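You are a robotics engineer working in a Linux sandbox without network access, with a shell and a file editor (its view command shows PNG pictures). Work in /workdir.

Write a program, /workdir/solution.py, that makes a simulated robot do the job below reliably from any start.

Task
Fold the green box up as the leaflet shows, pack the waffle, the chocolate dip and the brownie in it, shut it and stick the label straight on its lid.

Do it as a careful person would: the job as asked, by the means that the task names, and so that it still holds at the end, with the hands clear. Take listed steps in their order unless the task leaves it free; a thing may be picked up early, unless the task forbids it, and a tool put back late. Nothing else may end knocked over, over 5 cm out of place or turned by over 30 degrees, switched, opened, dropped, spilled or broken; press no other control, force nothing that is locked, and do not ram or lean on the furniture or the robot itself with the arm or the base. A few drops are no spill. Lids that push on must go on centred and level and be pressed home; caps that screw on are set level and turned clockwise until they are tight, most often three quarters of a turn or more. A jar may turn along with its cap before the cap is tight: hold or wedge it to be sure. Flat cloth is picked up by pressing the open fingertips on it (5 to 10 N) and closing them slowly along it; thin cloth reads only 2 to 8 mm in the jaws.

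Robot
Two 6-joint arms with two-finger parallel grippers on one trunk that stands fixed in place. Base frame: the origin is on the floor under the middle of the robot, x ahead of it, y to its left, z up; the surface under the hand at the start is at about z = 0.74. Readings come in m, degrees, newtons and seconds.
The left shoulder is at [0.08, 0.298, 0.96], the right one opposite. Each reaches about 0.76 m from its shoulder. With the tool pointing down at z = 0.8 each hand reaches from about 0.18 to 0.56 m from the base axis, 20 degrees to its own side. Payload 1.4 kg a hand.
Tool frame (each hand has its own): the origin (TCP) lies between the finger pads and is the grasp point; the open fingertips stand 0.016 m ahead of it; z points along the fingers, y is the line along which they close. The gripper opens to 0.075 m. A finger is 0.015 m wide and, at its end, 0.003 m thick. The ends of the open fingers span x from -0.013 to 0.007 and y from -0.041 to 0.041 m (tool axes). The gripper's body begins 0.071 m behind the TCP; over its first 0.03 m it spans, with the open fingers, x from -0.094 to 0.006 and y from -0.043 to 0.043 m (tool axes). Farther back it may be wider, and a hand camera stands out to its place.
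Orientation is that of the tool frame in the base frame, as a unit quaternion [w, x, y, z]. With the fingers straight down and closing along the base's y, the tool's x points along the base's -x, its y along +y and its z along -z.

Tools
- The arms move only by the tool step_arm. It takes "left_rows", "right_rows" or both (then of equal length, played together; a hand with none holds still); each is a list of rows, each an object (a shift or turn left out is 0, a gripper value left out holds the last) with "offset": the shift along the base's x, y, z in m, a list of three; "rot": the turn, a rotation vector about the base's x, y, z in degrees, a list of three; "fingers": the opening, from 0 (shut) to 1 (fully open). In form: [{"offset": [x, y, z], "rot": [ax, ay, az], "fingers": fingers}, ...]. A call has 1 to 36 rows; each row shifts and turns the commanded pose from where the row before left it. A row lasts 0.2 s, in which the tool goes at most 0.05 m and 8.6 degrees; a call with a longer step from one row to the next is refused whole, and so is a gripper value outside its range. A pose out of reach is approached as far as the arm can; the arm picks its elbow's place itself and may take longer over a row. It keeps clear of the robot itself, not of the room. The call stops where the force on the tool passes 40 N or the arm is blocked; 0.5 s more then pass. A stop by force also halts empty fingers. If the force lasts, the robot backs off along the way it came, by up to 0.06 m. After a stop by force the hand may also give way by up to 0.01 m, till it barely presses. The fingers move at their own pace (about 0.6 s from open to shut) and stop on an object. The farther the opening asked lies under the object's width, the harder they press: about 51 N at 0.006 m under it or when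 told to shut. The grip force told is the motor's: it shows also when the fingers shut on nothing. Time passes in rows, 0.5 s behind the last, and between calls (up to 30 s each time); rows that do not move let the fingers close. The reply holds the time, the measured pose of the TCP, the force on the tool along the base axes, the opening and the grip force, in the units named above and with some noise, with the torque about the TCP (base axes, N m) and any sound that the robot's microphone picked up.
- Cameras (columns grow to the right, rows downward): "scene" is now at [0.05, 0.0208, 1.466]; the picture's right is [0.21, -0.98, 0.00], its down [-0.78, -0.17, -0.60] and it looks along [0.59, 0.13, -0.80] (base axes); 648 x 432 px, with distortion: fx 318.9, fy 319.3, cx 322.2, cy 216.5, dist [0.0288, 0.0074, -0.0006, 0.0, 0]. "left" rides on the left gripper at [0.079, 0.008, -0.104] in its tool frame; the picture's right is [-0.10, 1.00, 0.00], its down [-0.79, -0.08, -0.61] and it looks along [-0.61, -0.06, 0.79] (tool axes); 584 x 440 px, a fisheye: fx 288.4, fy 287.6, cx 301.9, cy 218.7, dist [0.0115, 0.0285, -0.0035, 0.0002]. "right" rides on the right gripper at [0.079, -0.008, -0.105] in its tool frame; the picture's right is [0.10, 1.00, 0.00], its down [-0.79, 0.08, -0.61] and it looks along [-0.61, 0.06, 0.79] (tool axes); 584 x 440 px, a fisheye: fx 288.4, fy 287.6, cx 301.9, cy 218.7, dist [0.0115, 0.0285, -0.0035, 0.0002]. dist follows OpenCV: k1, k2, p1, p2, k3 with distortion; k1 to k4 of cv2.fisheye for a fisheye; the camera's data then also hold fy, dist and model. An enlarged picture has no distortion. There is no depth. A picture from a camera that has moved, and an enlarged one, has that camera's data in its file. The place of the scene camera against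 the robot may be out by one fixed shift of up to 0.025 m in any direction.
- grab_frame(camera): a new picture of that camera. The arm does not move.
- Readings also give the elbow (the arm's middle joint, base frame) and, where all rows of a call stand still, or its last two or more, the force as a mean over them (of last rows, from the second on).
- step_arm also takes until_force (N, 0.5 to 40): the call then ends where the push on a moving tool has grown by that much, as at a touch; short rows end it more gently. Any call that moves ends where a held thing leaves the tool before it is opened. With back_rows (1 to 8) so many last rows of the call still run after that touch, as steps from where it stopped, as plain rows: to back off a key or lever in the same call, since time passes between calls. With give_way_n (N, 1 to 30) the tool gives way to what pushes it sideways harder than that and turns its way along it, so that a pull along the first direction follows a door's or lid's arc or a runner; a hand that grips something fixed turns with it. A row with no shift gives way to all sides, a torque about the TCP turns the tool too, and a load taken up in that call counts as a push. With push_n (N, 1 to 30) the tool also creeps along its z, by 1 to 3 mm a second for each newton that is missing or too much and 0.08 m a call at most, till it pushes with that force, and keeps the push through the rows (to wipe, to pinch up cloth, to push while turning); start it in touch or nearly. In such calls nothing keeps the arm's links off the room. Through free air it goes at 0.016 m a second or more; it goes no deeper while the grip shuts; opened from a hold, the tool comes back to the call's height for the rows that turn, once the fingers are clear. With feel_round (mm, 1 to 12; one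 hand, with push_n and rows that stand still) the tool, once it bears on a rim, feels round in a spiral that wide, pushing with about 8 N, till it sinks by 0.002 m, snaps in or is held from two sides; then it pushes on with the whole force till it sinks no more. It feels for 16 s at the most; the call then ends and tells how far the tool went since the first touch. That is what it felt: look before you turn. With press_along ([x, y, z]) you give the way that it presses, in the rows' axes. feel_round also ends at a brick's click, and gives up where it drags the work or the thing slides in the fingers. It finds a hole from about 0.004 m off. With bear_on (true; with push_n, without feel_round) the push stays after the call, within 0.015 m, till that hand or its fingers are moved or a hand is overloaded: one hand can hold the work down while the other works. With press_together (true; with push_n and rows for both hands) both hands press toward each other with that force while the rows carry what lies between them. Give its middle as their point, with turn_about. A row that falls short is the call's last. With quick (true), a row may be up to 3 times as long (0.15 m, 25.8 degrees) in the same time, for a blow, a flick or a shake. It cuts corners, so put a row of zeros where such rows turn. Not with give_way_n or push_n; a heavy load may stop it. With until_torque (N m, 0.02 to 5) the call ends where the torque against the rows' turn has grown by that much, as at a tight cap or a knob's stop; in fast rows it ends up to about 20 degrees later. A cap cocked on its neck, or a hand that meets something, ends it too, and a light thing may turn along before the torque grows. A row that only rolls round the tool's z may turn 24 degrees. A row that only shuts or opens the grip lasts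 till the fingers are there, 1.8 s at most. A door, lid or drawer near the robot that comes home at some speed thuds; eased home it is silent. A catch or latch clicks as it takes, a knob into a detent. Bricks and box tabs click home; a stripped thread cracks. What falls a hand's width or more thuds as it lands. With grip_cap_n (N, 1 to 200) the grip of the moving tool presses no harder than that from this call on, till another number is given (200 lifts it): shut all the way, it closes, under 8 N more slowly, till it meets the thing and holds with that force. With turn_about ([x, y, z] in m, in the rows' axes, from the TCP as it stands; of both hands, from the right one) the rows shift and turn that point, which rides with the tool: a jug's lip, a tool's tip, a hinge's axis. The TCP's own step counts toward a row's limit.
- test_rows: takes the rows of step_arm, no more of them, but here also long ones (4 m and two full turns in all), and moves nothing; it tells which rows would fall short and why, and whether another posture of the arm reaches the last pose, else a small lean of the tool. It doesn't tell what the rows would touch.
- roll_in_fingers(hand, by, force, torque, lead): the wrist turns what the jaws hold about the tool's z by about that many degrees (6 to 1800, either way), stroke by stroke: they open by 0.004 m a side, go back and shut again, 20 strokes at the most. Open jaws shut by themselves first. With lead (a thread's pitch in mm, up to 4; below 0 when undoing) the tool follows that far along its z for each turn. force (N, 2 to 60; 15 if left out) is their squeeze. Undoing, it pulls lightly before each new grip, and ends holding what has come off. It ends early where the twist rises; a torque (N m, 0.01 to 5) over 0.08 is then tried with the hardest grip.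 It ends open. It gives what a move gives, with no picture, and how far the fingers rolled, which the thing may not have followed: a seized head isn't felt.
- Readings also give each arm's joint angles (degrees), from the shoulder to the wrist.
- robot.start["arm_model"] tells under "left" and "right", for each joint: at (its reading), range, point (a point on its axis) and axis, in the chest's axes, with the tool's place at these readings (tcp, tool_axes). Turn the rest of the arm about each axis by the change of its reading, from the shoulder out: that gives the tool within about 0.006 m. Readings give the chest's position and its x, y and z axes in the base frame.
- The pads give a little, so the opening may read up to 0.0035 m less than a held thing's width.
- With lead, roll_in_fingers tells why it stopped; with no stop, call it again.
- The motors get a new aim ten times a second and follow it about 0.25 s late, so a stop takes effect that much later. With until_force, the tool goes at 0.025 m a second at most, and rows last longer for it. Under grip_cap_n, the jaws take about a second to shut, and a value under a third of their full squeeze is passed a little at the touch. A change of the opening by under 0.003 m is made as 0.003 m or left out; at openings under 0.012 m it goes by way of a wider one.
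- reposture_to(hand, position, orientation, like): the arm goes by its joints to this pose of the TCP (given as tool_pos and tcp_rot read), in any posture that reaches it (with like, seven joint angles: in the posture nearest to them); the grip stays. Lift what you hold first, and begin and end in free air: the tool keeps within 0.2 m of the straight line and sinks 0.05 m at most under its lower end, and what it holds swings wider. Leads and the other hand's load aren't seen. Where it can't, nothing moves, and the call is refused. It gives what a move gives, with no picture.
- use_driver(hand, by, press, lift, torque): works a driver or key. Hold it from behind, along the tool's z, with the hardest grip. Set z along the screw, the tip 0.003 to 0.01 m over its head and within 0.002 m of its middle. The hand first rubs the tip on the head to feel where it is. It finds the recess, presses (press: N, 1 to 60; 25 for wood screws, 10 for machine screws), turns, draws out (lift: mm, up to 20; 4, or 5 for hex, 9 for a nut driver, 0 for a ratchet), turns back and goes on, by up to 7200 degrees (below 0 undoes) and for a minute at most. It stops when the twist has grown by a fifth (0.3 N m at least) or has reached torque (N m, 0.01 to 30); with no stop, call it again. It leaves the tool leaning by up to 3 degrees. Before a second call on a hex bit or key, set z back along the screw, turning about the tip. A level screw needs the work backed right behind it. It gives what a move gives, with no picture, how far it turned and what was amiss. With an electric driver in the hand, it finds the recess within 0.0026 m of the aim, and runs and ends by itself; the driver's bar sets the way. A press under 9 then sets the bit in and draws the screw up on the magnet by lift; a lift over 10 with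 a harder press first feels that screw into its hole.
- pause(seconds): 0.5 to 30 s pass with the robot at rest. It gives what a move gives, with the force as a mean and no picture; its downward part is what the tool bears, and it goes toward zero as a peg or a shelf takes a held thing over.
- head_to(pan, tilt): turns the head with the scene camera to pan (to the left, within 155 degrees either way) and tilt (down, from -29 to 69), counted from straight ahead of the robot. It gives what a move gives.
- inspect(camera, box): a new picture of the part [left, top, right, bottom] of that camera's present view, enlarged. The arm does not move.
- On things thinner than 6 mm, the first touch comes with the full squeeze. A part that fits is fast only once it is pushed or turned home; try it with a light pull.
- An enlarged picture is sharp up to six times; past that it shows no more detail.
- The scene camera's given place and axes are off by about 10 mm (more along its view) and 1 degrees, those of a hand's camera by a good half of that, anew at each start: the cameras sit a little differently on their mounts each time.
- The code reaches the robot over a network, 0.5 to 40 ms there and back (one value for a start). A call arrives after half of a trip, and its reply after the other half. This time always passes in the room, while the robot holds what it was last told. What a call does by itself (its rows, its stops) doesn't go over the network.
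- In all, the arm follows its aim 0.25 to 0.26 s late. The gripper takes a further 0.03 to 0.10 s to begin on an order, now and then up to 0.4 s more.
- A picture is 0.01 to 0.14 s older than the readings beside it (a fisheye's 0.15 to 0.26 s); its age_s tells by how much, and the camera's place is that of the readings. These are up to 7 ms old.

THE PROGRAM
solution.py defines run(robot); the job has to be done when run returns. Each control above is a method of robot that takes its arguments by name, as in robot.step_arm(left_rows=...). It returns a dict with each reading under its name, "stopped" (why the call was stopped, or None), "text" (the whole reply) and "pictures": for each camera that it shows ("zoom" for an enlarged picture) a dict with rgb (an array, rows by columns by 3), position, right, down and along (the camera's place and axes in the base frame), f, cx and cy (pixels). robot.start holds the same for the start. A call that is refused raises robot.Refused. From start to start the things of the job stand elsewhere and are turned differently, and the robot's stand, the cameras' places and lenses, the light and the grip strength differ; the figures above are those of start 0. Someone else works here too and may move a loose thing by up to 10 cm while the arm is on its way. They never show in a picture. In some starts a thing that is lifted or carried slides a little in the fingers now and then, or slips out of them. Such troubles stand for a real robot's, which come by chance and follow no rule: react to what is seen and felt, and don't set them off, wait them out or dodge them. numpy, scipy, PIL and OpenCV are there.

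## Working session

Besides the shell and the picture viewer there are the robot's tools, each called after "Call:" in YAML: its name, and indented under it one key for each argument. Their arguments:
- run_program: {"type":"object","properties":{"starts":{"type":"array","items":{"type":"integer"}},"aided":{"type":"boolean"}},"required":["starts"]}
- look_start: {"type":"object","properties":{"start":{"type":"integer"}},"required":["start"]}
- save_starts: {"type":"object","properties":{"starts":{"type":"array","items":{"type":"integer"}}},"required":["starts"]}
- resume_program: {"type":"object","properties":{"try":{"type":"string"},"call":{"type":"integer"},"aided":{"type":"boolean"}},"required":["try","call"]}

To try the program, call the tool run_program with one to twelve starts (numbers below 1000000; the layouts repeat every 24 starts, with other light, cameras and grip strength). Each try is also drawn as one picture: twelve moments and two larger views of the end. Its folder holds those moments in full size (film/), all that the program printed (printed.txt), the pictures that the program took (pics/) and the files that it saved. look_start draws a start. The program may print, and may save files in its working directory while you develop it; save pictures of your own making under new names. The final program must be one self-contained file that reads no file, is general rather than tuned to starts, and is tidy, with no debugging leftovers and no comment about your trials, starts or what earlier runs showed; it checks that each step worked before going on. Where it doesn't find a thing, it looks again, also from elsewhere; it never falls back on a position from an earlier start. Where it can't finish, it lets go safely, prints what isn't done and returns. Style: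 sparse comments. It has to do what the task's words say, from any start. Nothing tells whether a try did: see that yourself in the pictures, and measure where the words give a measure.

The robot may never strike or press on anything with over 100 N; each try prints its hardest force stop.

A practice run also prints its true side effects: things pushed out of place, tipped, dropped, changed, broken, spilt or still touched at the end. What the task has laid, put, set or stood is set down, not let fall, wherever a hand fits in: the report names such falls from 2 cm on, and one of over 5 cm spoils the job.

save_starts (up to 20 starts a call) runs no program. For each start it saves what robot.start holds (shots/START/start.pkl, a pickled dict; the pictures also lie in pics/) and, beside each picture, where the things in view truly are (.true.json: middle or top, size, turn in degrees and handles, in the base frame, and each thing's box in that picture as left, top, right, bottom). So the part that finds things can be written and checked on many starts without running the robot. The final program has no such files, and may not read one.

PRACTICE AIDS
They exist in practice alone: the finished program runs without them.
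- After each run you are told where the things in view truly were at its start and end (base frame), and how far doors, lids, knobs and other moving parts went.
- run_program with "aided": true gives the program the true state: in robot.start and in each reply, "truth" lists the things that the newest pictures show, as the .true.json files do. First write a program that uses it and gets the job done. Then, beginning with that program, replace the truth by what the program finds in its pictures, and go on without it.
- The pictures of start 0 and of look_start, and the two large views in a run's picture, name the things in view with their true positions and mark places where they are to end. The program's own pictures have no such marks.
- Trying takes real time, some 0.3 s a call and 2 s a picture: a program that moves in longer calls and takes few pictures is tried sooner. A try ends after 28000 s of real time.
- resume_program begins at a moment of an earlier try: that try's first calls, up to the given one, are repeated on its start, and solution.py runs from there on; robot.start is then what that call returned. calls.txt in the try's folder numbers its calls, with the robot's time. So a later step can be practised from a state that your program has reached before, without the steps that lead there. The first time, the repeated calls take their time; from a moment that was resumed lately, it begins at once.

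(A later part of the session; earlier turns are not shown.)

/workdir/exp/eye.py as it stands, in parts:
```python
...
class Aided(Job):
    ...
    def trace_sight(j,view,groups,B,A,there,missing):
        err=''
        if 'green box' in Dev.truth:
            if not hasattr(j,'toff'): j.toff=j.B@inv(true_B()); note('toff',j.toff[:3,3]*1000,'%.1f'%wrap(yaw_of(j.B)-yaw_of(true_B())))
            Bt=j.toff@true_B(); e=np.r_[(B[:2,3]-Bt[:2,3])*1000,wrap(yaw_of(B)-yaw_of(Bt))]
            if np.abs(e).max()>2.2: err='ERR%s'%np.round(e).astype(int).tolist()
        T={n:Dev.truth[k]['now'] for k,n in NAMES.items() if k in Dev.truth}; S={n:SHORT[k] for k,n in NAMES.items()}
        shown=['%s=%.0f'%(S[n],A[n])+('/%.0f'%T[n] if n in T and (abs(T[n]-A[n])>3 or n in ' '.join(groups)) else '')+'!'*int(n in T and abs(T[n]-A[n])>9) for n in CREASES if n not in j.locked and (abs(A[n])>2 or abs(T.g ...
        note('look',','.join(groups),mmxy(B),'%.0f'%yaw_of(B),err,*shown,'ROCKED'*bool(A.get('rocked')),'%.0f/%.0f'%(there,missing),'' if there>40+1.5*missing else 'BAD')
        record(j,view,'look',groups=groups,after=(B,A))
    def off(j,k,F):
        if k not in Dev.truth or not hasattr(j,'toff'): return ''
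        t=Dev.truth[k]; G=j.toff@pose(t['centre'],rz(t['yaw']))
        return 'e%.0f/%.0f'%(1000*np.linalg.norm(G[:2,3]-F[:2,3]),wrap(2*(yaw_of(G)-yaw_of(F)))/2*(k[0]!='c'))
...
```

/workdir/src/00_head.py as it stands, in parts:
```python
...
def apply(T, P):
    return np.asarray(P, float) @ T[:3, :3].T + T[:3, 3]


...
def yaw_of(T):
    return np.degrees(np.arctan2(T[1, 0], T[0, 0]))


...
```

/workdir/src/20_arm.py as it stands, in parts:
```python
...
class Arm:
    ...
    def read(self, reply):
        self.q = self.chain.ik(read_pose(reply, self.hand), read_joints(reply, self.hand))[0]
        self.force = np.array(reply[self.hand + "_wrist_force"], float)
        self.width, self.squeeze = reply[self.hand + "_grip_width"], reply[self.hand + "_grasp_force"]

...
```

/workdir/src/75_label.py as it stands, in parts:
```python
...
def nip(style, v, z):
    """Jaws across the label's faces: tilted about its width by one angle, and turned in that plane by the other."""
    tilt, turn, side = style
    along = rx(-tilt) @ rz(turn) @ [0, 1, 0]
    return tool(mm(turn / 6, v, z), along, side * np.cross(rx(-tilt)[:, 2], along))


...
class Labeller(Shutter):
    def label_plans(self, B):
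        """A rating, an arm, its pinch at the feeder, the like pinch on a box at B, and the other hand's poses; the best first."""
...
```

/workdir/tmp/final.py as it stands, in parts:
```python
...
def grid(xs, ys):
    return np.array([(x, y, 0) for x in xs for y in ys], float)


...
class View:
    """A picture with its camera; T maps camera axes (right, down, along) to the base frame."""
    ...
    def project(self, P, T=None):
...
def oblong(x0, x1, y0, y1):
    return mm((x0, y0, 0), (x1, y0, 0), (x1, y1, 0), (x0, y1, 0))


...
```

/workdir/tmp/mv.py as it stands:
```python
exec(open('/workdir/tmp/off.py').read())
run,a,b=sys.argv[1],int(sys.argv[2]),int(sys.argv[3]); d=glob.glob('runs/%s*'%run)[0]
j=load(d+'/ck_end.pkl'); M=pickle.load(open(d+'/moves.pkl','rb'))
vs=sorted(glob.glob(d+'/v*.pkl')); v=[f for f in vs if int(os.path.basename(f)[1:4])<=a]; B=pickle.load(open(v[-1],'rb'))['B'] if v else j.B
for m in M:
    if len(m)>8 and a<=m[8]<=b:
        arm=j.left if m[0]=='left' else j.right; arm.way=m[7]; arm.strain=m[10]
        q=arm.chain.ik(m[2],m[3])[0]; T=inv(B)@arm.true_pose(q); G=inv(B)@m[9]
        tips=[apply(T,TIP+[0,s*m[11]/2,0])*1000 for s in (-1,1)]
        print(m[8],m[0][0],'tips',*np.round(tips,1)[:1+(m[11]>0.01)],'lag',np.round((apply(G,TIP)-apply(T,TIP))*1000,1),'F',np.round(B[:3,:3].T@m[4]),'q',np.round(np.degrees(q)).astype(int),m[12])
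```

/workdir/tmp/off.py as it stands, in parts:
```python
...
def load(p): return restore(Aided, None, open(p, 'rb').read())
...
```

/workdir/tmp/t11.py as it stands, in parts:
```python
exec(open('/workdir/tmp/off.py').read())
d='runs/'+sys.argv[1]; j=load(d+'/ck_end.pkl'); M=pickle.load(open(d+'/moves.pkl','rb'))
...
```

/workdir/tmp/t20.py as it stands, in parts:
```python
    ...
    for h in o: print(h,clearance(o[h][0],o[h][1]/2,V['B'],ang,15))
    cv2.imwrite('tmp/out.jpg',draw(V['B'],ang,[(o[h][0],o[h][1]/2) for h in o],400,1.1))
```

```bash
cd /workdir && cat src/75_label.py && awk '/== stick_label/{f=1} f' runs/089_start110/log.txt | grep -v "^\[[0-9]*\] route" | sed -e 's/w\[.*t[0-9]* l\[/l[/' | cut -c1-200 | head -70
```

```text
# ---------------------------------------------------------------- the label

STICK_AT = pose([0.02, 0, LID_TOP])
FINGER_BACKS = np.array([(x, s * (3 + b / 4), 16 - b) for s in (-1, 1) for b in range(0, 88, 6) for x in (7, -1 - 0.9 * b)]
                        + [(x, s * 43, z) for s in (-1, 1) for x in range(-94, 7, 20) for z in (-71, -101)]) / 1000
# The robot keeps its arms farther apart than their shapes ask for, except at the fingertips.
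HULL_BERTH = np.r_[np.where(HULL[:, 2] > -0.03, -0.012, 0.014), [0.014] * 6]


def nip(style, v, z):
    """Jaws across the label's faces: tilted about its width by one angle, and turned in that plane by the other."""
    tilt, turn, side = style
    along = rx(-tilt) @ rz(turn) @ [0, 1, 0]
    return tool(mm(turn / 6, v, z), along, side * np.cross(rx(-tilt)[:, 2], along))


def laying_height(style):
    """How near the lid the fingertips can come before another part of the hand meets the box, in mm."""
    P = apply(STICK_AT @ nip(style, -26, 0), FINGER_BACKS)
    over = (np.abs(P[:, 0]) < 0.11) & (np.abs(P[:, 1]) < 0.068)
    return max(20, 1000 * (LID_TOP - P[over, 2].min()) + 4)


def fits_feeder(style):
    """Whether the open jaws come to the label with one finger over it and one under it, clear of the feeder."""
    for back in (0, 10, 20, 30):
        T = nip(style, -33, 2) @ pose(mm(0, 0, -back))
        for s in (-1, 1):
            P = apply(T, (FINGER + [0, 0.021, 0]) * [1, s, 1])
            if (((distance(np.eye(4), LABEL + 0.004, P) < 0) & (np.sign(s * T[2, 1]) * P[:, 2] < 0.003)).any()
                    or ((distance(inv(LABEL_ON_FEEDER), FEEDER + 0.008, P) < 0) & (P[:, 2] < 0.005)).any()):
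                return False
    return True


class Labeller(Shutter):
    def label_plans(self, B):
        """A rating, an arm, its pinch at the feeder, the like pinch on a box at B, and the other hand's poses; the best first."""
        box, pinnings = cKDTree(box_points(B, SHUT)), {arm: self.pinnings(self.other(arm), B) for arm in self.arms}

        def taking(arm, style):
            T = self.label @ nip(style, -33, 2)
            least = 12 if fits_feeder(style) else -1000
            for T in (T, T @ pose(mm(0, 0, -30)), self.label @ nip(style, -10, 75)):
                if least > -4:
                    q, ease = arm.comfort(T)
                    least = min(least, ease, 1000 * arm.room(q, box).min() - 14)
            return least - 0.4 * abs(style[0] - 35) if least > -4 else -1000

        def laying(arm, style):
            low, least, joints = laying_height(style), 12, []
            for place in ((-12, 70), (-26, low), (-62, low + 6)):
                q, ease = arm.comfort(B @ STICK_AT @ nip(style, *place))
                least, joints = min(least, ease), joints + [q]
                if least < -4:
                    return -1000, []
            spare, pins = self.pinning(arm, joints[1:], pinnings[arm])
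            return least + min(spare, 5) - 0.6 * low - 0.7 * abs(style[0] - 38), pins

        plans = []
        for arm, turn, side in product(self.arms, range(-75, 76, 15), (1, -1)):
            ease, take = max((taking(arm, style), style) for tilt in (20, 30, 40, 50, 60) for style in [(tilt, turn, side)])
            if ease > -500:
                rating, pins, lay = max(((*laying(arm, style), style) for tilt in (35, 42, 50, 60) for style in [(tilt, turn, side)]),
                                        key=lambda r: r[0])
                plans.append((rating + ease, arm, take, lay, pins))
        return [plan for plan in sorted(plans, key=lambda plan: -plan[0]) if plan[0] > -500]

    def nudge(self, arm):
        """Turns the shut box by some 12 degrees, with a push on this arm's end of its front wall."""
        def tip(v):
            return self.at((arm.side * 80, v, 32), (-arm.side * 0.2, tan(25), -1), (arm.side, 0, 0))

        self.approach(arm, tip(-84), 0.0, tolerance=0.003)
        self.go({arm: tip(-36)}, step=0.005, loads={arm: self.force(0, 1.5, 0)})
        self.go({arm: [tip(-60), raised(tip(-70), 0.07)]}, step=0.012, loads={arm: np.zeros(3)})

    def peel_label(self, arm, style):
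        ready = nip(style, -33, 2) @ pose(mm(0, 0, -30))
        up = np.clip(0.09 - (ready @ arm.mount)[2, 3], 0.01, 0.11)
        self.approach(arm, raised(self.label @ ready, up), 0.56, clear=0.12, tolerance=None)
        if not self.look_at_label(arm) and self.attempt % 2 == 0:
            raise Trouble("the label is not where it was seen")
        self.go({arm: self.label @ ready}, step=0.012, tolerance=0.003)
        self.go({arm: self.label @ nip(style, -33, 2)}, step=0.006, tolerance=0.001)
        if np.linalg.norm(arm.lag) > 0.006:
            raise Stopped("the jaws don't get to the label")
        self.grip(arm, 0.0, grip_cap_n=20)
        self.go({arm: [self.label @ nip(style, v, z) for v, z in ((-31, 12), (-26, 25), (-18, 45), (-10, 75))]}, step=0.006)
        if self.look_at_label(arm):
            raise Trouble("the label has stayed on the feeder")

    def pinnings(self, arm, B):
        """Poses in which this arm's fingertips can press on the label's far half, with its hull there and just above."""
        poses = [B @ STICK_AT @ tool(mm(arm.side * 6, 29, 0), (-arm.side * out, ahead, -1), camera) for out in (0.3, 0.6, 0.9, 1.3)
                 for ahead in (-0.6, -0.3, 0, 0.3) for camera in ((0, -1, 0), (arm.side, -1, 0), (arm.side, 0, 0), (-arm.side, -1, 0))]
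        return [(T, [arm.hull(q), arm.hull(arm.solve(raised(T, 0.04), q)[0])]) for T in poses for q, ease in [arm.comfort(T)] if ease > 4]

    def pinning(self, arm, joints, choices):
        """The pinnings that stay farthest from the arm that lays the label, and the best one's room to spare (mm)."""
        hulls = [arm.hull(q) for q in joints]

        def spare(others):
            return 1000 * min((np.linalg.norm(a[:, None] - b, axis=-1) - (ra + HULL_BERTH)[:, None] - rb - HULL_BERTH).min()
                              for a, ra in hulls for b, rb in others)

        rated = sorted(((spare(others), T) for T, others in choices), key=lambda c: 10 * c[1][2, 2] - min(c[0], 15))
        return rated[0][0] if rated else -1000, [T for _, T in rated[:24:2]]

    def lay_label(self, arm, style, pins):
        """Touches the far end down and unrolls the label; the other hand pins it while the fingers are drawn off its glue."""
        low, F, other = laying_height(style), self.B @ STICK_AT, self.other(arm)
        free = 0.078 * np.array(polar(style[0] + 5, 1000))

        def tip(z):
            return F @ nip(style, np.interp(z, [10, free[1] - 10, free[1]], [-33, 38 - free[0], 45 - free[0]]), z)

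        self.approach(arm, tip(free[1] + 12), None, clear=0.12, tolerance=0.001)
        self.trace("over", arm)
        self.go({arm: [tip(z) for z in np.linspace(free[1], low, 6)]}, step=0.004, tolerance=0.001)
        self.trace("laid", arm)
        off = F @ nip(style, -62, low + 6)
        allowed = (T for T in pins if self.allowed(
            [(other, raised(T, up), (0, 0, 0)) for up in (0.05, 0.02)] + [(other, shifted(T, self.force(0, -0.004, 0)), (0, 0, -8))]
            + [(arm, raised(blend(tip(low), off, k), up), (0, 0, 0)) for k in (0, 0.5, 1) for up in (0.022, 0)]))
        for T in islice(chain(allowed, pins), 3):
            note("pin", [P is T for P in pins].index(True))
            if self.trying(self.press_on, other, T):
                break
        self.trace("pinned", other)
        with suppress(Stopped):
            self.play({arm: [raised(tip(low), 0.003)] * 3}, 0.13, grip_cap_n=200)
            self.go({arm: off}, step=0.004, skips=2)
        self.trace("off", arm)
        self.let_go(other, 0.025)
        self.go({other: shifted(other.goal, self.force(other.side * 0.08, 0, 0.02))})
        if np.linalg.norm(apply(arm.T, TIP) - apply(off, TIP)) > 0.015:
            self.go({arm: off}, 0.13, step=0.004)

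    def press_on(self, arm, T):
        self.approach(arm, raised(T, 0.004), 0.0, clear=LID_TOP + 0.03, tolerance=None)
        self.go({arm: T}, step=0.004, loads={arm: [0, 0, -3]})
        self.bear({arm: [0, 0, -7]}, 3)
        if np.linalg.norm(arm.lag) > 0.015:
            raise Stopped("the fingertips don't get to the label")

    def rub_label(self, arm):
        for u, v in ((0, 30), (0, 0), (-15, -33), (15, -33)):
            self.press_on(arm, self.label @ tool(mm(u, v, 0), (-0.3, 0.15, -1), (0, -1, 0)))
            self.let_go(arm, 0.025)
[681] == stick_label cpu 92
[683] top 0.07 l[413, -370, 815],-90,t0
[684] look  [433, 18] -93  lid=92 tuck=126 wL=87 wR=95  467/47 
[685] survey l[412, -375],-92 e3/1 packed w b c
[685] label plan left (40, -75, 1) (42, -75, 1) 11
[688] close label 0.30 [-8.  2. -5.] 0.6
[688] trying the label is not where it was seen
[693] look  [433, 18] -93  lid=92 tuck=126 wL=87 wR=94  469/45 
[694] top 0.07 l[413, -370, 815],-90,t0
[695] look  [433, 18] -93  lid=92 tuck=126 wL=87 wR=94  470/47 
[696] survey l[412, -375],-92 e3/1 packed w b c
[696] label plan left (40, -75, 1) (42, -75, 1) 11
[699] close label 0.29 [-8.  2. -5.] 1.0
[710] trying the jaws don't get to the label
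[715] look  [433, 18] -93  lid=92 tuck=126 wL=87 wR=94  473/44 
[716] top 0.07 l[413, -370, 815],-90,t0
[717] look  [433, 18] -93  lid=92 tuck=126 wL=86 wR=94  470/47 
[718] survey l[412, -375],-92 e3/1 packed w b c
[718] label plan left (40, -60, 1) (42, -60, 1) 11
[721] close label 0.30 [-8.  1. -7.] 0.6
[721] trying the label is not where it was seen
[726] look  [433, 18] -93  lid=92 tuck=126 wL=86 wR=94  473/44 
[727] top 0.07 l[413, -370, 815],-90,t0
[728] look  [433, 18] -93  lid=92 tuck=126 wL=86 wR=94  470/47 
[729] survey l[412, -375],-92 e3/1 packed w b c
[729] label plan left (40, -60, 1) (42, -60, 1) 11
[732] close label 0.31 [-9.  0. -6.] 0.5
[743] trying the jaws don't get to the label
[748] look  [433, 18] -93  lid=92 tuck=126 wL=86 wR=94  473/44 
[749] top 0.07 l[413, -370, 815],-90,t0
[750] look  [433, 18] -93  lid=92 tuck=126 wL=86 wR=93  467/47 
[751] survey l[412, -375],-92 e3/1 packed w b c
[751] label plan right (40, 45, 1) (42, 45, 1) 11
[754] close label 0.85 [-6. -3.  1.] 0.8
[763] close label 0.34 [ 27. -20.   1.] 0.1
[766] aim right [0.9 0.1 3.8] 0.58
[769] over l[448, 5, 853],-93,t47 r tip [ 27.3  -7.1 138.6] err [-0.2  1.1  1.5] F [ 0. -0. -3.] g8.1 w0
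[773] laid l[438, 5, 822],-93,t1 r tip [ 28.  -28.2  87.4] err [ 0.5  0.  -0.6] F [-0.  2. -3.] g7.7 w0
[774] pin 0
[778] pinned l[436, 6, 821],-93,t2 l tip [12.  29.4 73.8] err [-2.   0.4  5.8] F [-3. -6.  9.] g30.6 w0
[780] off l[433, 6, 811],-93,t2 r tip [ 28.  -66.1  90.1] err [ 0.5 -4.1 -3.9] F [ 0.  1. -2.] g0.1 w9
[785] look  [430, 20] -93  lid=92 tuck=126 wL=86 wR=93  467/47 
[786] top 0.87 l[433, 6, 810],-93,t1
[811] CKPT stick_label call 811
[811] DONE
[812] end  
[812] things l[432, 6, 809],-93,t2
[812] CKPT end call 812
```

```bash
cd /workdir && ls runs/089_start110 | grep -v "^v[0-9]" ; for d in runs/089_start*; do echo $d $(grep "things" $d/log.txt | sed -e 's/.*l\[/l[/') $(grep "\] end " $d/log.txt | cut -c1-60); done; grep -E "TROUBLE|GAVE UP|Traceback|trying|STOPPED" runs/089_start*/log.txt | cut -c6-170 | grep -v "left the tool"
```

```text
calls.txt
ck_arrange.pkl
ck_choose_place.pkl
ck_clasped.pkl
ck_end.pkl
ck_fold_left.pkl
ck_fold_right.pkl
ck_fold_wings.pkl
ck_free.pkl
ck_get_bearings.pkl
ck_lock_sides.pkl
ck_pack_food.pkl
ck_right.pkl
ck_shut_lid.pkl
ck_stick_label.pkl
ck_survey.pkl
ck_turn_for_packing.pkl
ck_wall20.pkl
film
film.png
log.txt
moves.pkl
pics
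printed.txt
sheet0.jpg
solution.py
runs/089_start110 l[432, 6, 809],-93,t2 [812] end
runs/089_start111 l[464, -12, 809],-91,t2 [798] end box [0.456, 0.012, 0.741] -89 tilt 0 |
runs/089_start117 l[443, -5, 809],-97,t2 [766] end
runs/089_start123 l[430, -5, 809],-88,t2 [825] end
runs/089_start126 l[444, 3, 809],-92,t2 [726] end box [0.443, 0.031, 0.741] -92 tilt 0 | feL=90 oL=9
runs/089_start144 l[445, -9, 809],-88,t2 [731] end box [0.443, 0.011, 0.741] -89 tilt 0 | tL=88
runs/089_start145 l[451, -1, 809],-88,t2 [727] end box [0.443, 0.019, 0.741] -87 tilt 0 | feL=90 tL=8
runs/089_start146 l[420, -4, 809],-92,t2 [892] end
runs/089_start148 l[423, 0, 809],-92,t2 [816] end
runs/089_start149 l[521, -252, 815],-119,t0 [1080] end box [0.724, 0.16, 0.741] -66 tilt 0 |
runs/089_start151 l[452, -7, 809],-86,t2 [832] end
runs/089_start160 l[313, -264, 815],-103,t0 [1255] end box [0.679, 0.146, 0.741] -43 tilt 0 |
089_start110/log.txt:[607] trying the jaws have missed the flap
089_start110/log.txt:[688] trying the label is not where it was seen
089_start110/log.txt:[710] trying the jaws don't get to the label
089_start110/log.txt:[721] trying the label is not where it was seen
089_start110/log.txt:[743] trying the jaws don't get to the label
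089_start123/log.txt:[252] STOPPED stopped in row 6 (right hand): the force on the tool passed its limit at 40 N (the readings are from after the stop); the commande
089_start123/log.txt:[253] trying stopped in row 6 (right hand): the force on the tool passed its limit at 40 N (the readings are from after the stop); the commanded
089_start149/log.txt:[633] trying the tuck flap has slipped from the fingertip
089_start149/log.txt:[664] trying the tuck flap has slipped from the fingertip
089_start149/log.txt:[684] trying the tuck flap has slipped from the fingertip
089_start149/log.txt:[706] trying the tuck flap has slipped from the fingertip
089_start149/log.txt:[726] trying the tuck flap has slipped from the fingertip
089_start149/log.txt:[748] trying the tuck flap has slipped from the fingertip
089_start149/log.txt:[753] TROUBLE the lid is not shut ['persist', 'shut_lid']
089_start149/log.txt:[770] trying the tuck flap has slipped from the fingertip
089_start149/log.txt:[790] trying the tuck flap has slipped from the fingertip
089_start149/log.txt:[821] trying the tuck flap has slipped from the fingertip
089_start149/log.txt:[850] trying the tuck flap has slipped from the fingertip
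089_start149/log.txt:[873] trying the jaws have not got over the tuck flap
089_start149/log.txt:[877] STOPPED stopped in row 27 (right hand): the arm was blocked; the commanded pose is now the measured one
089_start149/log.txt:[901] trying a place is out of the right arm's reach
089_start149/log.txt:[929] trying a place is out of the right arm's reach
089_start149/log.txt:[947] trying a place is out of the right arm's reach
089_start149/log.txt:[952] TROUBLE the lid is not shut ['persist', 'shut_lid']
089_start149/log.txt:[961] trying a place is out of the right arm's reach
089_start149/log.txt:[986] trying the tuck flap has slipped from the fingertip
089_start149/log.txt:[996] trying a place is out of the right arm's reach
089_start149/log.txt:[1015] trying a place is out of the right arm's reach
089_start149/log.txt:[1031] trying a place is out of the right arm's reach
089_start149/log.txt:[1041] trying a place is out of the right arm's reach
089_start149/log.txt:[1060] trying a place is out of the right arm's reach
089_start149/log.txt:[1074] trying a place is out of the right arm's reach
089_start149/log.txt:[1079] TROUBLE the lid is not shut ['persist', 'shut_lid']
089_start149/log.txt:[1079] GAVE UP the lid is not shut
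089_start151/log.txt:[140] trying there is no free place for the brownie
089_start160/log.txt:[80] STOPPED stopped in row 3 (left hand): the force on the tool passed its limit at 40 N (the readings are from after the stop); the commanded 
089_start160/log.txt:[80] trying stopped in row 3 (left hand): the force on the tool passed its limit at 40 N (the readings are from after the stop); the commanded p
089_start160/log.txt:[100] STOPPED stopped in row 3 (left hand): the force on the tool passed its limit at 40 N (the readings are from after the stop); the commanded
089_start160/log.txt:[100] trying stopped in row 3 (left hand): the force on the tool passed its limit at 40 N (the readings are from after the stop); the commanded 
089_start160/log.txt:[527] trying the food has slipped out or met something
089_start160/log.txt:[590] trying the food has slipped out or met something
089_start160/log.txt:[791] trying the tuck flap has slipped from the fingertip
089_start160/log.txt:[811] trying the tuck flap has slipped from the fingertip
089_start160/log.txt:[832] trying the tuck flap has slipped from the fingertip
089_start160/log.txt:[852] trying the tuck flap has slipped from the fingertip
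089_start160/log.txt:[873] trying the tuck flap has slipped from the fingertip
089_start160/log.txt:[893] trying the tuck flap has slipped from the fingertip
089_start160/log.txt:[912] trying the tuck flap has slipped from the fingertip
089_start160/log.txt:[917] TROUBLE the lid is not shut ['persist', 'shut_lid']
089_start160/log.txt:[937] trying the tuck flap has slipped from the fingertip
089_start160/log.txt:[962] trying the tuck flap has slipped from the fingertip
089_start160/log.txt:[981] trying the tuck flap has slipped from the fingertip
089_start160/log.txt:[1015] trying the tuck flap has slipped from the fingertip
089_start160/log.txt:[1029] trying a place is out of the right arm's reach
089_start160/log.txt:[1039] trying a place is out of the right arm's reach
089_start160/log.txt:[1064] trying a place is out of the right arm's reach
089_start160/log.txt:[1078] trying a place is out of the right arm's reach
089_start160/log.txt:[1083] TROUBLE the lid is not shut ['persist', 'shut_lid']
089_start160/log.txt:[1096] trying a place is out of the right arm's reach
089_start160/log.txt:[1116] trying a place is out of the right arm's reach
089_start160/log.txt:[1141] trying a place is out of the right arm's reach
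089_start160/log.txt:[1162] trying a place is out of the right arm's reach
089_start160/log.txt:[1187] trying a place is out of the right arm's reach
089_start160/log.txt:[1203] trying a place is out of the right arm's reach
089_start160/log.txt:[1222] trying a place is out of the right arm's reach
089_start160/log.txt:[1240] trying a place is out of the right arm's reach
089_start160/log.txt:[1254] TROUBLE the lid is not shut ['persist', 'shut_lid']
089_start160/log.txt:[1254] GAVE UP the lid is not shut
```

View /workdir/runs/089_start117/film.png

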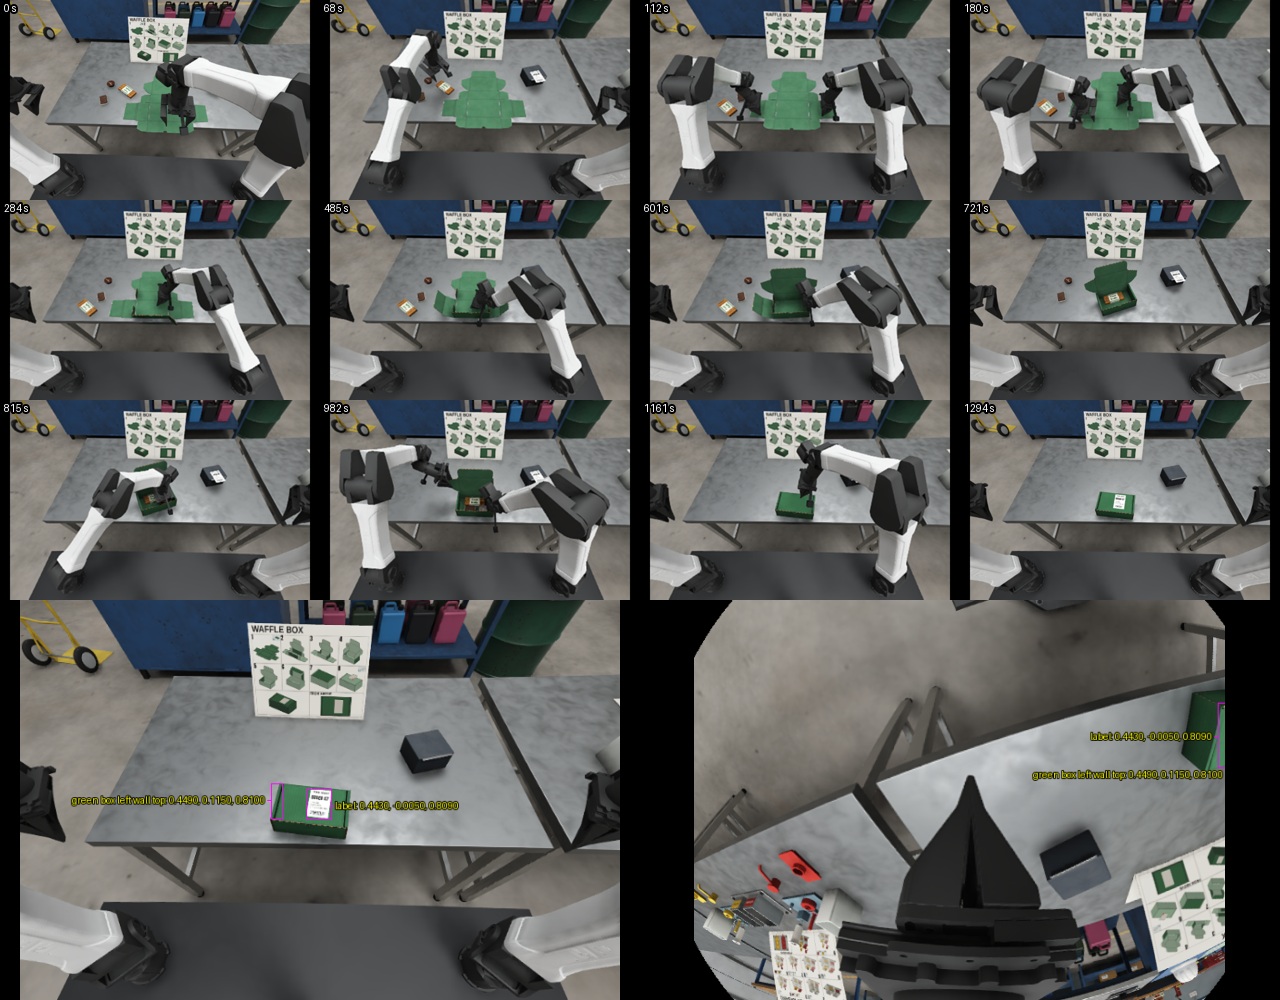

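```bash
cd /workdir && cat src/36_things.py; cat runs/089_start117/printed.txt | tail -5; ls runs/089_start110/v6[89]* runs/089_start110/v7[0-9]*
```

```text
# ---------------------------------------------------------------- seeing the other things
# A thing's frame lies on the table under its middle, with x along its length.
# The label's frame lies in its middle, with y from the free end toward the feeder.

FOOD = {"waffle": mm(120, 56, 18), "chocolate dip": mm(52, 52, 17), "brownie": mm(65, 45, 16)}
FEEDER = mm(120, 118, 75)
LABEL = mm(60, 90, 0)
LABEL_ON_FEEDER = pose(mm(0, -38, 75))
LID_TOP = 0.068


def patch(size, step=0.012):
    return grid(*(np.linspace(-a / 2, a / 2, int(a / step) + 2) for a in size[:2]))


def distance(F, size, P):
    """How far these points lie outside a thing's footprint."""
    Q = np.abs(apply(inv(F), P)[..., :2]) - size[:2] / 2
    return beyond(Q[..., 0], Q[..., 1])


def oblong(x0, x1, y0, y1):
    return mm((x0, y0, 0), (x1, y0, 0), (x1, y1, 0), (x0, y1, 0))


class Mark:
    """Flat patches of one colour, by which a thing is known. The colour goes down its sides from `top` to `foot`."""

    def __init__(self, patches, top, foot, turns):
        self.patches, self.top, self.foot, self.turns = patches, top, foot, turns
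        sides = [(a, b, int(np.linalg.norm(b - a) / 0.003)) for P in patches for a, b in zip(P, np.roll(P, -1, 0))]
        self.rim = np.concatenate([np.linspace(a, b, 2 * n + 1)[1::2] for a, b, n in sides])
        self.out = np.concatenate([[np.cross(unit(b - a), (0, 0, 1))] * n for a, b, n in sides])

    def fit(self, view, layer, F, hidden=None):
        """The step in the layer across the outline at its best place near F, and that place."""
        facing = np.sum((apply(inv(F), view.T[:3, 3]) - self.rim) * self.out, 1) > 0
        rim = self.rim + np.outer(np.where(facing & (np.sum(self.rim * self.out, 1) > 0), self.foot, self.top), (0, 0, 1))
        # A hand's camera is near enough to tell the distance by the thing's size.
        near = view.model == "fisheye"
        away = unit(F[:3, 3] - view.T[:3, 3]) * near

        def place(x):
            return shifted(slid(F, x[:3] * [1, 1, 20]), x[3] * away)

        def step(x, reach):
            pixels = view.project(apply(place(x), rim + np.multiply.outer(np.linspace(-reach, reach, 6), self.out)))
            values = view.sample(layer, pixels)
            shown = view.within(pixels).all(0) & (hidden is None or (view.sample(hidden, pixels) == 0).all(0))
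            return x ** 2 @ [50, 50, 400, 200] - (values[:3] - values[3:]).mean(0) @ shown / max(shown.sum(), len(rim) / 2)

        shifts = np.arange(-0.018, 0.02, 0.006) if near else [0]
        x = min(np.array(list(product(shifts, shifts, [0.0], [0.0]))), key=lambda x: step(x, 0.012))
        for reach in (0.008, 0.004, 0.002):
            best = minimize(step, x, reach, "Nelder-Mead", options={"initial_simplex": x + reach * np.eye(5, 4), "xatol": 1e-4, "fatol": 1})
            x = best.x
        return -best.fun, place(x)


MARKS = {
    "waffle": Mark([oblong(-58.5, -32.3, -26, 26), oblong(32.3, 58.5, -26, 26)], 0.017, 0.0025, range(0, 180, 10)),
    "chocolate dip": Mark([mm(*[(*polar(a, 26), 0) for a in range(0, 360, 15)])], 0.017, 0.014, [0]),
    "brownie": Mark([oblong(-30.6, 30.6, -20.7, 20.7)], 0.016, 0.0115, range(0, 180, 15)),
    "label": Mark([oblong(-30, 30, -45, 45)], 0, 0, range(0, 180, 8)),
}


def between(layer, low, high):
    return np.clip((layer - low) / (high - low), 0, 1)


def food_layer(view, name):
    hue = between(view.yellowness, 0.14, 0.26) if name == "waffle" else between(view.yellowness, 0.35, 0.25)
    return between(view.warmth, 0.04, 0.16) * hue


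def find_food(view, where):
    """The places of the foods that show; the two brown ones are told apart by their outlines."""
    def free(P):
        return np.all([where(P)] + [distance(F, FOOD[name], P) > 0.015 for name, F in food.items()], 0)

    def find(name):
        mark = MARKS[name]
        return (*find_shape(view, food_layer(view, name), TABLE + mark.top, mark.patches, mark.turns, free), name)

    food = {}
    for names in (["waffle"], *[["chocolate dip", "brownie"]] * 2):
        match, F, name = max((find(name) for name in names if name not in food), key=lambda f: f[0])
        if match > 0.42:
            food[name] = MARKS[name].fit(view, food_layer(view, name), F)[1]
    return food


def paper_layer(view, P):
    """Brightness, with print wiped out that is as fine as the label's near the point P."""
    fine = 0.005 * view.f[0] / np.linalg.norm(P - view.T[:3, 3])
    return np.log(cv2.morphologyEx(view.light, cv2.MORPH_CLOSE, square(2 * int(fine / 2) + 3)) + 10)


def find_label(view, where):
    """The label's place on its feeder, whose dark top goes round its far half; None if it isn't there."""
    dark = between(paper_layer(view, [0.45, 0, TABLE]) - np.log(view.grey + 10), -0.15, -0.45)
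    top = [oblong(-55, -32, 0, 90), oblong(32, 55, 0, 90), oblong(-32, 32, 48, 90)]
    match, F = find_shape(view, dark, TABLE + FEEDER[2], top, range(0, 360, 6), where, [oblong(-29, 29, -44, 44)])
    return MARKS["label"].fit(view, paper_layer(view, F[:3, 3]), raised(F, FEEDER[2]))[1] if match > 0.65 else None


def table_edge(view, axis, places, across):
    """Where a straight edge first shows on the table's plane, going along this axis."""
    P = grid(places, across).reshape(len(places), len(across), 3)[..., [axis, 1 - axis, 2]]
    pixels = view.project(P + [0, 0, TABLE])
    steps = [np.abs(np.gradient(view.sample(layer, pixels), axis=0)) for layer in (np.log(view.light + 10), 3 * view.yellowness)]
    step = np.median(sum(steps) * view.within(pixels), 1)
    return places[np.argmax(step > 0.45 * step.max())] if step.max() > 0.025 else places[-1]
runs/089_start110/v681_071.pkl
runs/089_start110/v683_072.pkl
runs/089_start110/v684_073.pkl
runs/089_start110/v685_074.pkl
runs/089_start110/v688_075.pkl
runs/089_start110/v693_076.pkl
runs/089_start110/v694_077.pkl
runs/089_start110/v695_078.pkl
runs/089_start110/v696_079.pkl
runs/089_start110/v699_080.pkl
runs/089_start110/v715_081.pkl
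runs/089_start110/v716_082.pkl
runs/089_start110/v717_083.pkl
runs/089_start110/v718_084.pkl
runs/089_start110/v721_085.pkl
runs/089_start110/v726_086.pkl
runs/089_start110/v727_087.pkl
runs/089_start110/v728_088.pkl
runs/089_start110/v729_089.pkl
runs/089_start110/v732_090.pkl
runs/089_start110/v748_091.pkl
runs/089_start110/v749_092.pkl
runs/089_start110/v750_093.pkl
runs/089_start110/v751_094.pkl
runs/089_start110/v754_095.pkl
runs/089_start110/v763_096.pkl
runs/089_start110/v785_097.pkl
runs/089_start110/v786_098.pkl
```

```bash
cd /workdir && cat tmp/off.py | head -40; cat > tmp/l1.py <<'E'
exec(open('/workdir/tmp/off.py').read())
import glob,pickle,sys
def V(d):
    v=View.__new__(View); v.__dict__.update(d['view']); v.rgb=cv2.imdecode(d['rgb'],1); return v
ims=[]
for f in ['runs/089_start110/v688_075.pkl','runs/089_start110/v721_085.pkl','runs/089_start110/v754_095.pkl','runs/089_start110/v763_096.pkl']:
    d=pickle.load(open(f,'rb')); v=V(d); im=v.rgb[:,:,::-1].copy()
    P=v.project(apply(d['guess'],oblong(-30,30,-45,45))); cv2.polylines(im,[P.astype(np.int32)],True,(0,0,255),1)
    ims.append(im)
a=np.vstack([np.hstack(ims[:2]),np.hstack(ims[2:])])
tops=[]
for r in sorted(glob.glob('runs/089_start*')):
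    if 'DONE' not in open(r+'/log.txt').read(): continue
    d=[pickle.load(open(f,'rb')) for f in sorted(glob.glob(r+'/v*.pkl'),key=lambda f:int(f.split('_')[-1][:3]))[-1:]][0]
    v=V(d); G=grid(np.arange(-130,130,1.)/1000,np.arange(80,-80,-1.)/1000)+[0,0,0.068]
    px=v.project(apply(d['B'],G)).reshape(260,160,2).transpose(1,0,2).astype(np.float32)
    im=cv2.remap(v.rgb[:,:,::-1].copy(),px[...,0],px[...,1],cv2.INTER_LINEAR); cv2.putText(im,r[14:],(2,14),0,0.5,(0,255,255),1); tops.append(im)
    print(r,d['tag'],'%.1f'%yaw_of(d['B']),[ (k,t['yaw']) for k,t in d['truth'].items() if k in('label','green box')])
tops+= [tops[0]*0]*(-len(tops)%4)
b=np.vstack([np.hstack(tops[i:i+4]) for i in range(0,len(tops),4)])
cv2.imwrite('tmp/out.jpg',a); cv2.imwrite('tmp/out2.jpg',cv2.resize(b,None,fx=1.2,fy=1.2))
E
OMP_NUM_THREADS=1 python3 tmp/l1.py
```

```text
# offline helpers: exec(open('tmp/off.py').read())
import glob, pickle, os, sys
os.chdir('/workdir/tmp')
for f in sorted(glob.glob('/workdir/src/*.py')) + ['/workdir/exp/dev.py', '/workdir/exp/aid.py']: exec(open(f).read())
os.chdir('/workdir')
def load(p): return restore(Aided, None, open(p, 'rb').read())
def boxpts(x0, x1, y0, y1, z0, z1, d=8):
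    g = np.stack(np.meshgrid(*[np.linspace(a, b, max(2, int((b - a) / d) + 1)) for a, b in ((x0, x1), (y0, y1), (z0, z1))]), -1).reshape(-1, 3)
    return g[np.any((g == g.min(0)) | (g == g.max(0)), 1)]
def hand_parts(h):
    parts = {}
    for s, n in ((-1, 'f-'), (1, 'f+')):
        P = []
        for z in np.arange(16, -72, -3.0):
            b = 16 - z; x0 = -1 - b * 0.9; t = 3 + 0.25 * b
            for x in np.linspace(x0, 7, int((7 - x0) / 4) + 2):
                P += [(x, s * h, z), (x, s * min(h + t, max(43, h + 3.5)), z)]
        parts[n] = np.array(P)
    parts['body'] = np.r_[boxpts(-94, 6, -43, 43, -101, -71), boxpts(-78, -8, -35, 35, -200, -101)]
    parts['cam'] = np.r_[boxpts(66, 94, -22, 22, -120, -92, 6), np.linspace([0, 0, -135], [75, 0, -112], 14)]
    return {k: v / 1000 for k, v in parts.items()}
def seg_dist(P, a, b):
    t = np.clip((P - a) @ (b - a) / max((b - a) @ (b - a), 1e-12), 0, 1); return np.linalg.norm(P - a - t[:, None] * (b - a), axis=1)
def panel_dist(P, T, outline):
    Q = apply(inv(T), P); z = np.abs(Q[:, 2] + CARD / 2)
    e = np.min([seg_dist(Q[:, :2], a[:2], b[:2]) for a, b in zip(outline, np.roll(outline, -1, 0))], 0)
    return np.hypot(z, np.where(inside(outline, Q), 0, e)) - CARD / 2
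def clearance(T, h, B, angles, limit=12, skip=()):
    out = []; poses = panel_poses(B, angles)
    for n, P in hand_parts(h).items():
        P = apply(T, P); d = (P[:, 2].min() - TABLE) * 1000
        if d < limit: out.append('%s/table %.0f' % (n, d))
        for k, (_, _, _, o) in PANELS.items():
            if k in skip or apply(poses[k], o)[:, 2].max() < TABLE + 0.004: continue
            d = panel_dist(P, poses[k], o).min() * 1000
            if d < limit: out.append('%s/%s %.0f' % (n, k, d))
    return ', '.join(out)
def reach(arm, T, q=None):
    q, miss = arm.solve(T, arm.aim if q is None else q)
    m = np.degrees(np.minimum(q - arm.chain.low, arm.chain.high - q))
runs/089_start110 top -93.1 [('green box', -92.0), ('label', -93.0)]
runs/089_start111 top -88.8 [('green box', -89.0), ('label', -91.0)]
runs/089_start117 top -96.7 [('green box', -96.0), ('label', -97.0)]
runs/089_start123 top -88.4 [('green box', -88.0), ('label', -88.0)]
runs/089_start126 top -92.0 [('green box', -92.0), ('label', -92.0)]
runs/089_start144 top -89.1 [('green box', -89.0), ('label', -88.0)]
runs/089_start145 top -87.2 [('green box', -87.0), ('label', -88.0)]
runs/089_start146 top -92.6 [('green box', -93.0), ('label', -92.0)]
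runs/089_start148 top -91.0 [('green box', -91.0), ('label', -92.0)]
runs/089_start151 top -86.5 [('green box', -86.0), ('label', -86.0)]
```

View /workdir/tmp/out.jpg

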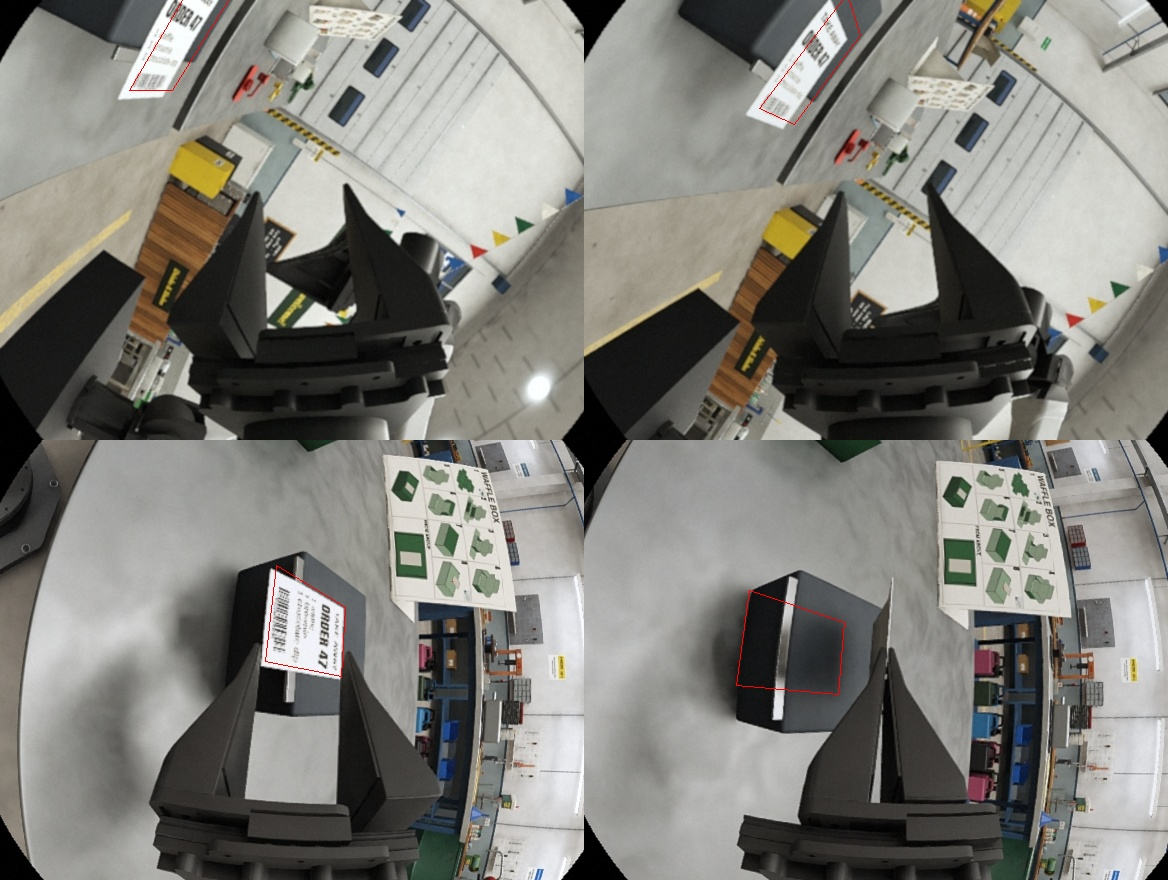

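View /workdir/tmp/out2.jpg

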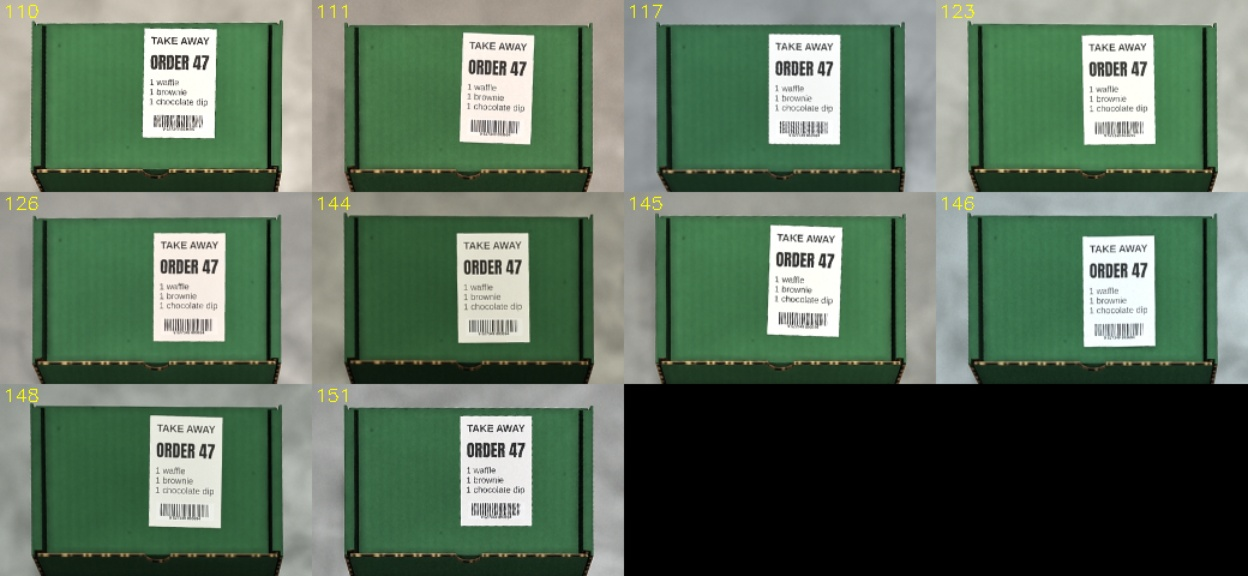

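```bash
cd /workdir && cat > tmp/l2.py <<'E'
exec(open('/workdir/tmp/off.py').read())
for s in (110,111,117,123,126,144,145,146,148,151):
    j=load('runs/089_start%d/ck_shut_lid.pkl'%s)
    pl=j.label_plans(j.B)
    print(s,np.round(j.label[:2,3]*1000),'%.0f'%yaw_of(j.label),' | '.join('%.0f %s %s/%d r%.0f'%(p[0],p[1].hand[0],p[2],p[3][0],1000*np.linalg.norm((j.label@nip(p[2],-33,2))[:3,3]-0.15*(j.label@nip(p[2],-33,2))[:3,2]-p[1].chain.points[1])) for p in pl[:4]))
E
OMP_NUM_THREADS=1 python3 tmp/l2.py; python3 tmp/mv.py 089_start110 700 711 | cut -c1-220; grep -n "label plan" runs/08[789]_start*/log.txt | awk '{print $1,$4,$5,$6,$7}' | sed -e 's/runs.//' -e 's/.log.txt:[0-9]*:\[[0-9]*\]//' | tr '\n' ';'
```

```text
110 [ 412. -375.] -92 0 l (40, -75, 1)/42 r596 | 0 l (40, -60, 1)/42 r594 | -2 r (40, 45, 1)/42 r288 | -4 r (60, 15, -1)/35 r245
111 [ 384. -391.] -96 2 r (40, 45, 1)/42 r265 | 2 r (40, 30, 1)/42 r223 | 1 l (40, -60, 1)/42 r575 | 1 l (40, -75, 1)/42 r579
117 [ 620. -361.] -76 13 r (40, -15, -1)/35 r392 | 13 r (30, 0, -1)/35 r397 | 7 r (20, 15, -1)/35 r422 | -3 r (40, 30, 1)/35 r474
123 [ 323. -371.] -101 -8 r (60, -30, -1)/35 r166 | -16 l (60, -60, 1)/50 r541 | -18 l (60, -75, 1)/50 r543 | -20 l (30, -45, -1)/50 r538
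126 [ 304. -197.] -96 -8 l (60, -15, 1)/35 r460 | -11 r (60, -15, -1)/35 r189 | -14 l (60, -30, 1)/42 r424 | -15 l (60, -75, 1)/42 r389
144 [ 397. -278.] -86 10 l (40, -30, 1)/42 r536 | 5 r (60, -30, -1)/35 r232 | 1 r (40, 45, 1)/42 r241 | 1 l (40, -45, 1)/42 r508
145 [ 462. -301.] -122 13 l (30, -15, 1)/35 r544 | 13 r (40, -30, -1)/35 r349 | 13 r (40, -15, -1)/35 r305 | 13 r (40, 0, -1)/35 r265
146 [ 388. -414.] -120 5 r (60, -15, -1)/35 r240 | -3 r (60, 0, -1)/35 r224 | -8 l (20, -45, 1)/42 r609 | -9 r (40, 60, 1)/35 r276
148 [ 496. -453.] -99 9 r (50, -15, -1)/35 r305 | 8 r (50, 15, -1)/35 r331 | 8 r (50, 0, -1)/35 r311 | 2 r (40, -30, -1)/35 r298
151 [ 529. -222.] -91 13 r (40, -15, -1)/35 r323 | 12 l (40, -30, 1)/42 r531 | 10 r (40, 0, -1)/35 r305 | 9 r (50, 15, -1)/35 r320
700 l tips [348.4 -55.1  66.9] [348.  -27.6  99. ] lag [ 3.8 -0.2  1.4] F [-4. -2.  2.] q [ 60  68  74 -38  72 -51]  oF1
701 l tips [353.9 -52.4  73.8] [352.7 -25.4 106.2] lag [-1.3 -2.6 -5.6] F [-4. -3.  2.] q [ 60  69  73 -38  72 -51]  oF1
702 l tips [353.1 -53.4  70.5] [352.  -26.4 102.9] lag [-0.5 -1.6 -2.3] F [1. 1. 1.] q [ 60  69  73 -39  72 -51]  oF2
703 l tips [381.6 -42.3  79.9] [379.1 -16.1 112.8] lag [  0.6  -5.8 -16.7] F [-6. -3.  3.] q [ 61  75  60 -34  74 -51]  oF1
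704 l tips [384.  -43.5  79.3] [382.  -17.3 112.1] lag [ -2.1  -4.6 -16.1] F [-6. -3.  5.] q [ 61  75  59 -33  73 -52]  oF1
705 l tips [383.9 -44.   78.5] [381.9 -17.8 111.3] lag [ -2.   -4.1 -15.2] F [-2.  0.  4.] q [ 61  75  59 -33  73 -52]  oF1
706 l tips [383.9 -44.3  78.5] [381.9 -18.  111.3] lag [ -2.   -3.9 -15.2] F [-1.  1.  5.] q [ 61  75  59 -33  73 -52]  oF1
707 l tips [384.1 -44.5  78.4] [382.1 -18.5 111.1] lag [ -2.2  -3.5 -15.1] F [-3.  1.  5.] q [ 61  75  59 -33  73 -52]  oF1
708 l tips [384.3 -45.6  78.5] [382.3 -19.6 111.2] lag [ -2.4  -2.4 -15.2] F [-0.  1.  5.] q [ 61  75  59 -33  73 -52]  oF1
709 l tips [384.4 -45.9  78.4] [382.4 -19.9 111.1] lag [ -2.5  -2.1 -15.1] F [-1.  1.  4.] q [ 61  75  59 -33  73 -52]  oF1
710 l tips [384.5 -46.1  78.4] [382.5 -20.1 111.1] lag [ -2.6  -1.9 -15.1] F [-2.  1.  5.] q [ 61  75  59 -33  73 -52]  oF1
711 l tips [385.8 -48.6  78.5] [383.8 -22.5 111.3] lag [-1.3  2.5 -0.1] F [ 4.  4. -0.] q [ 61  75  60 -34  73 -52]  oF1
087_start104 right (40, 15, 1);087_start88 right (60, -15, -1);087_start89 right (40, -15, -1);087_start90 right (40, -30, -1);087_start94 right (40, 45, 1);087_start95 right (40, 45, 1);087_start96 left (40, -30, 1);088_start108 right (40, -15, -1);088_start109 left (40, -30, 1);088_start109 left (40, -30, 1);088_start109 right (60, -15, -1);088_start115 right (40, -30, -1);088_start116 right (40, -30, -1);088_start128 right (40, 15, 1);088_start131 right (40, 15, 1);088_start143 right (40, 45, 1);089_start110 left (40, -75, 1);089_start110 left (40, -75, 1);089_start110 left (40, -60, 1);089_start110 left (40, -60, 1);089_start110 right (40, 45, 1);089_start111 right (40, 45, 1);089_start117 right (40, -15, -1);089_start123 right (60, -30, -1);089_start126 left (60, -15, 1);089_start144 left (40, -30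, 1);089_start145 left (30, -15, 1);089_start146 right (60, -15, -1);089_start148 right (50, -15, -1);089_start151 right (40, -15, -1);
```

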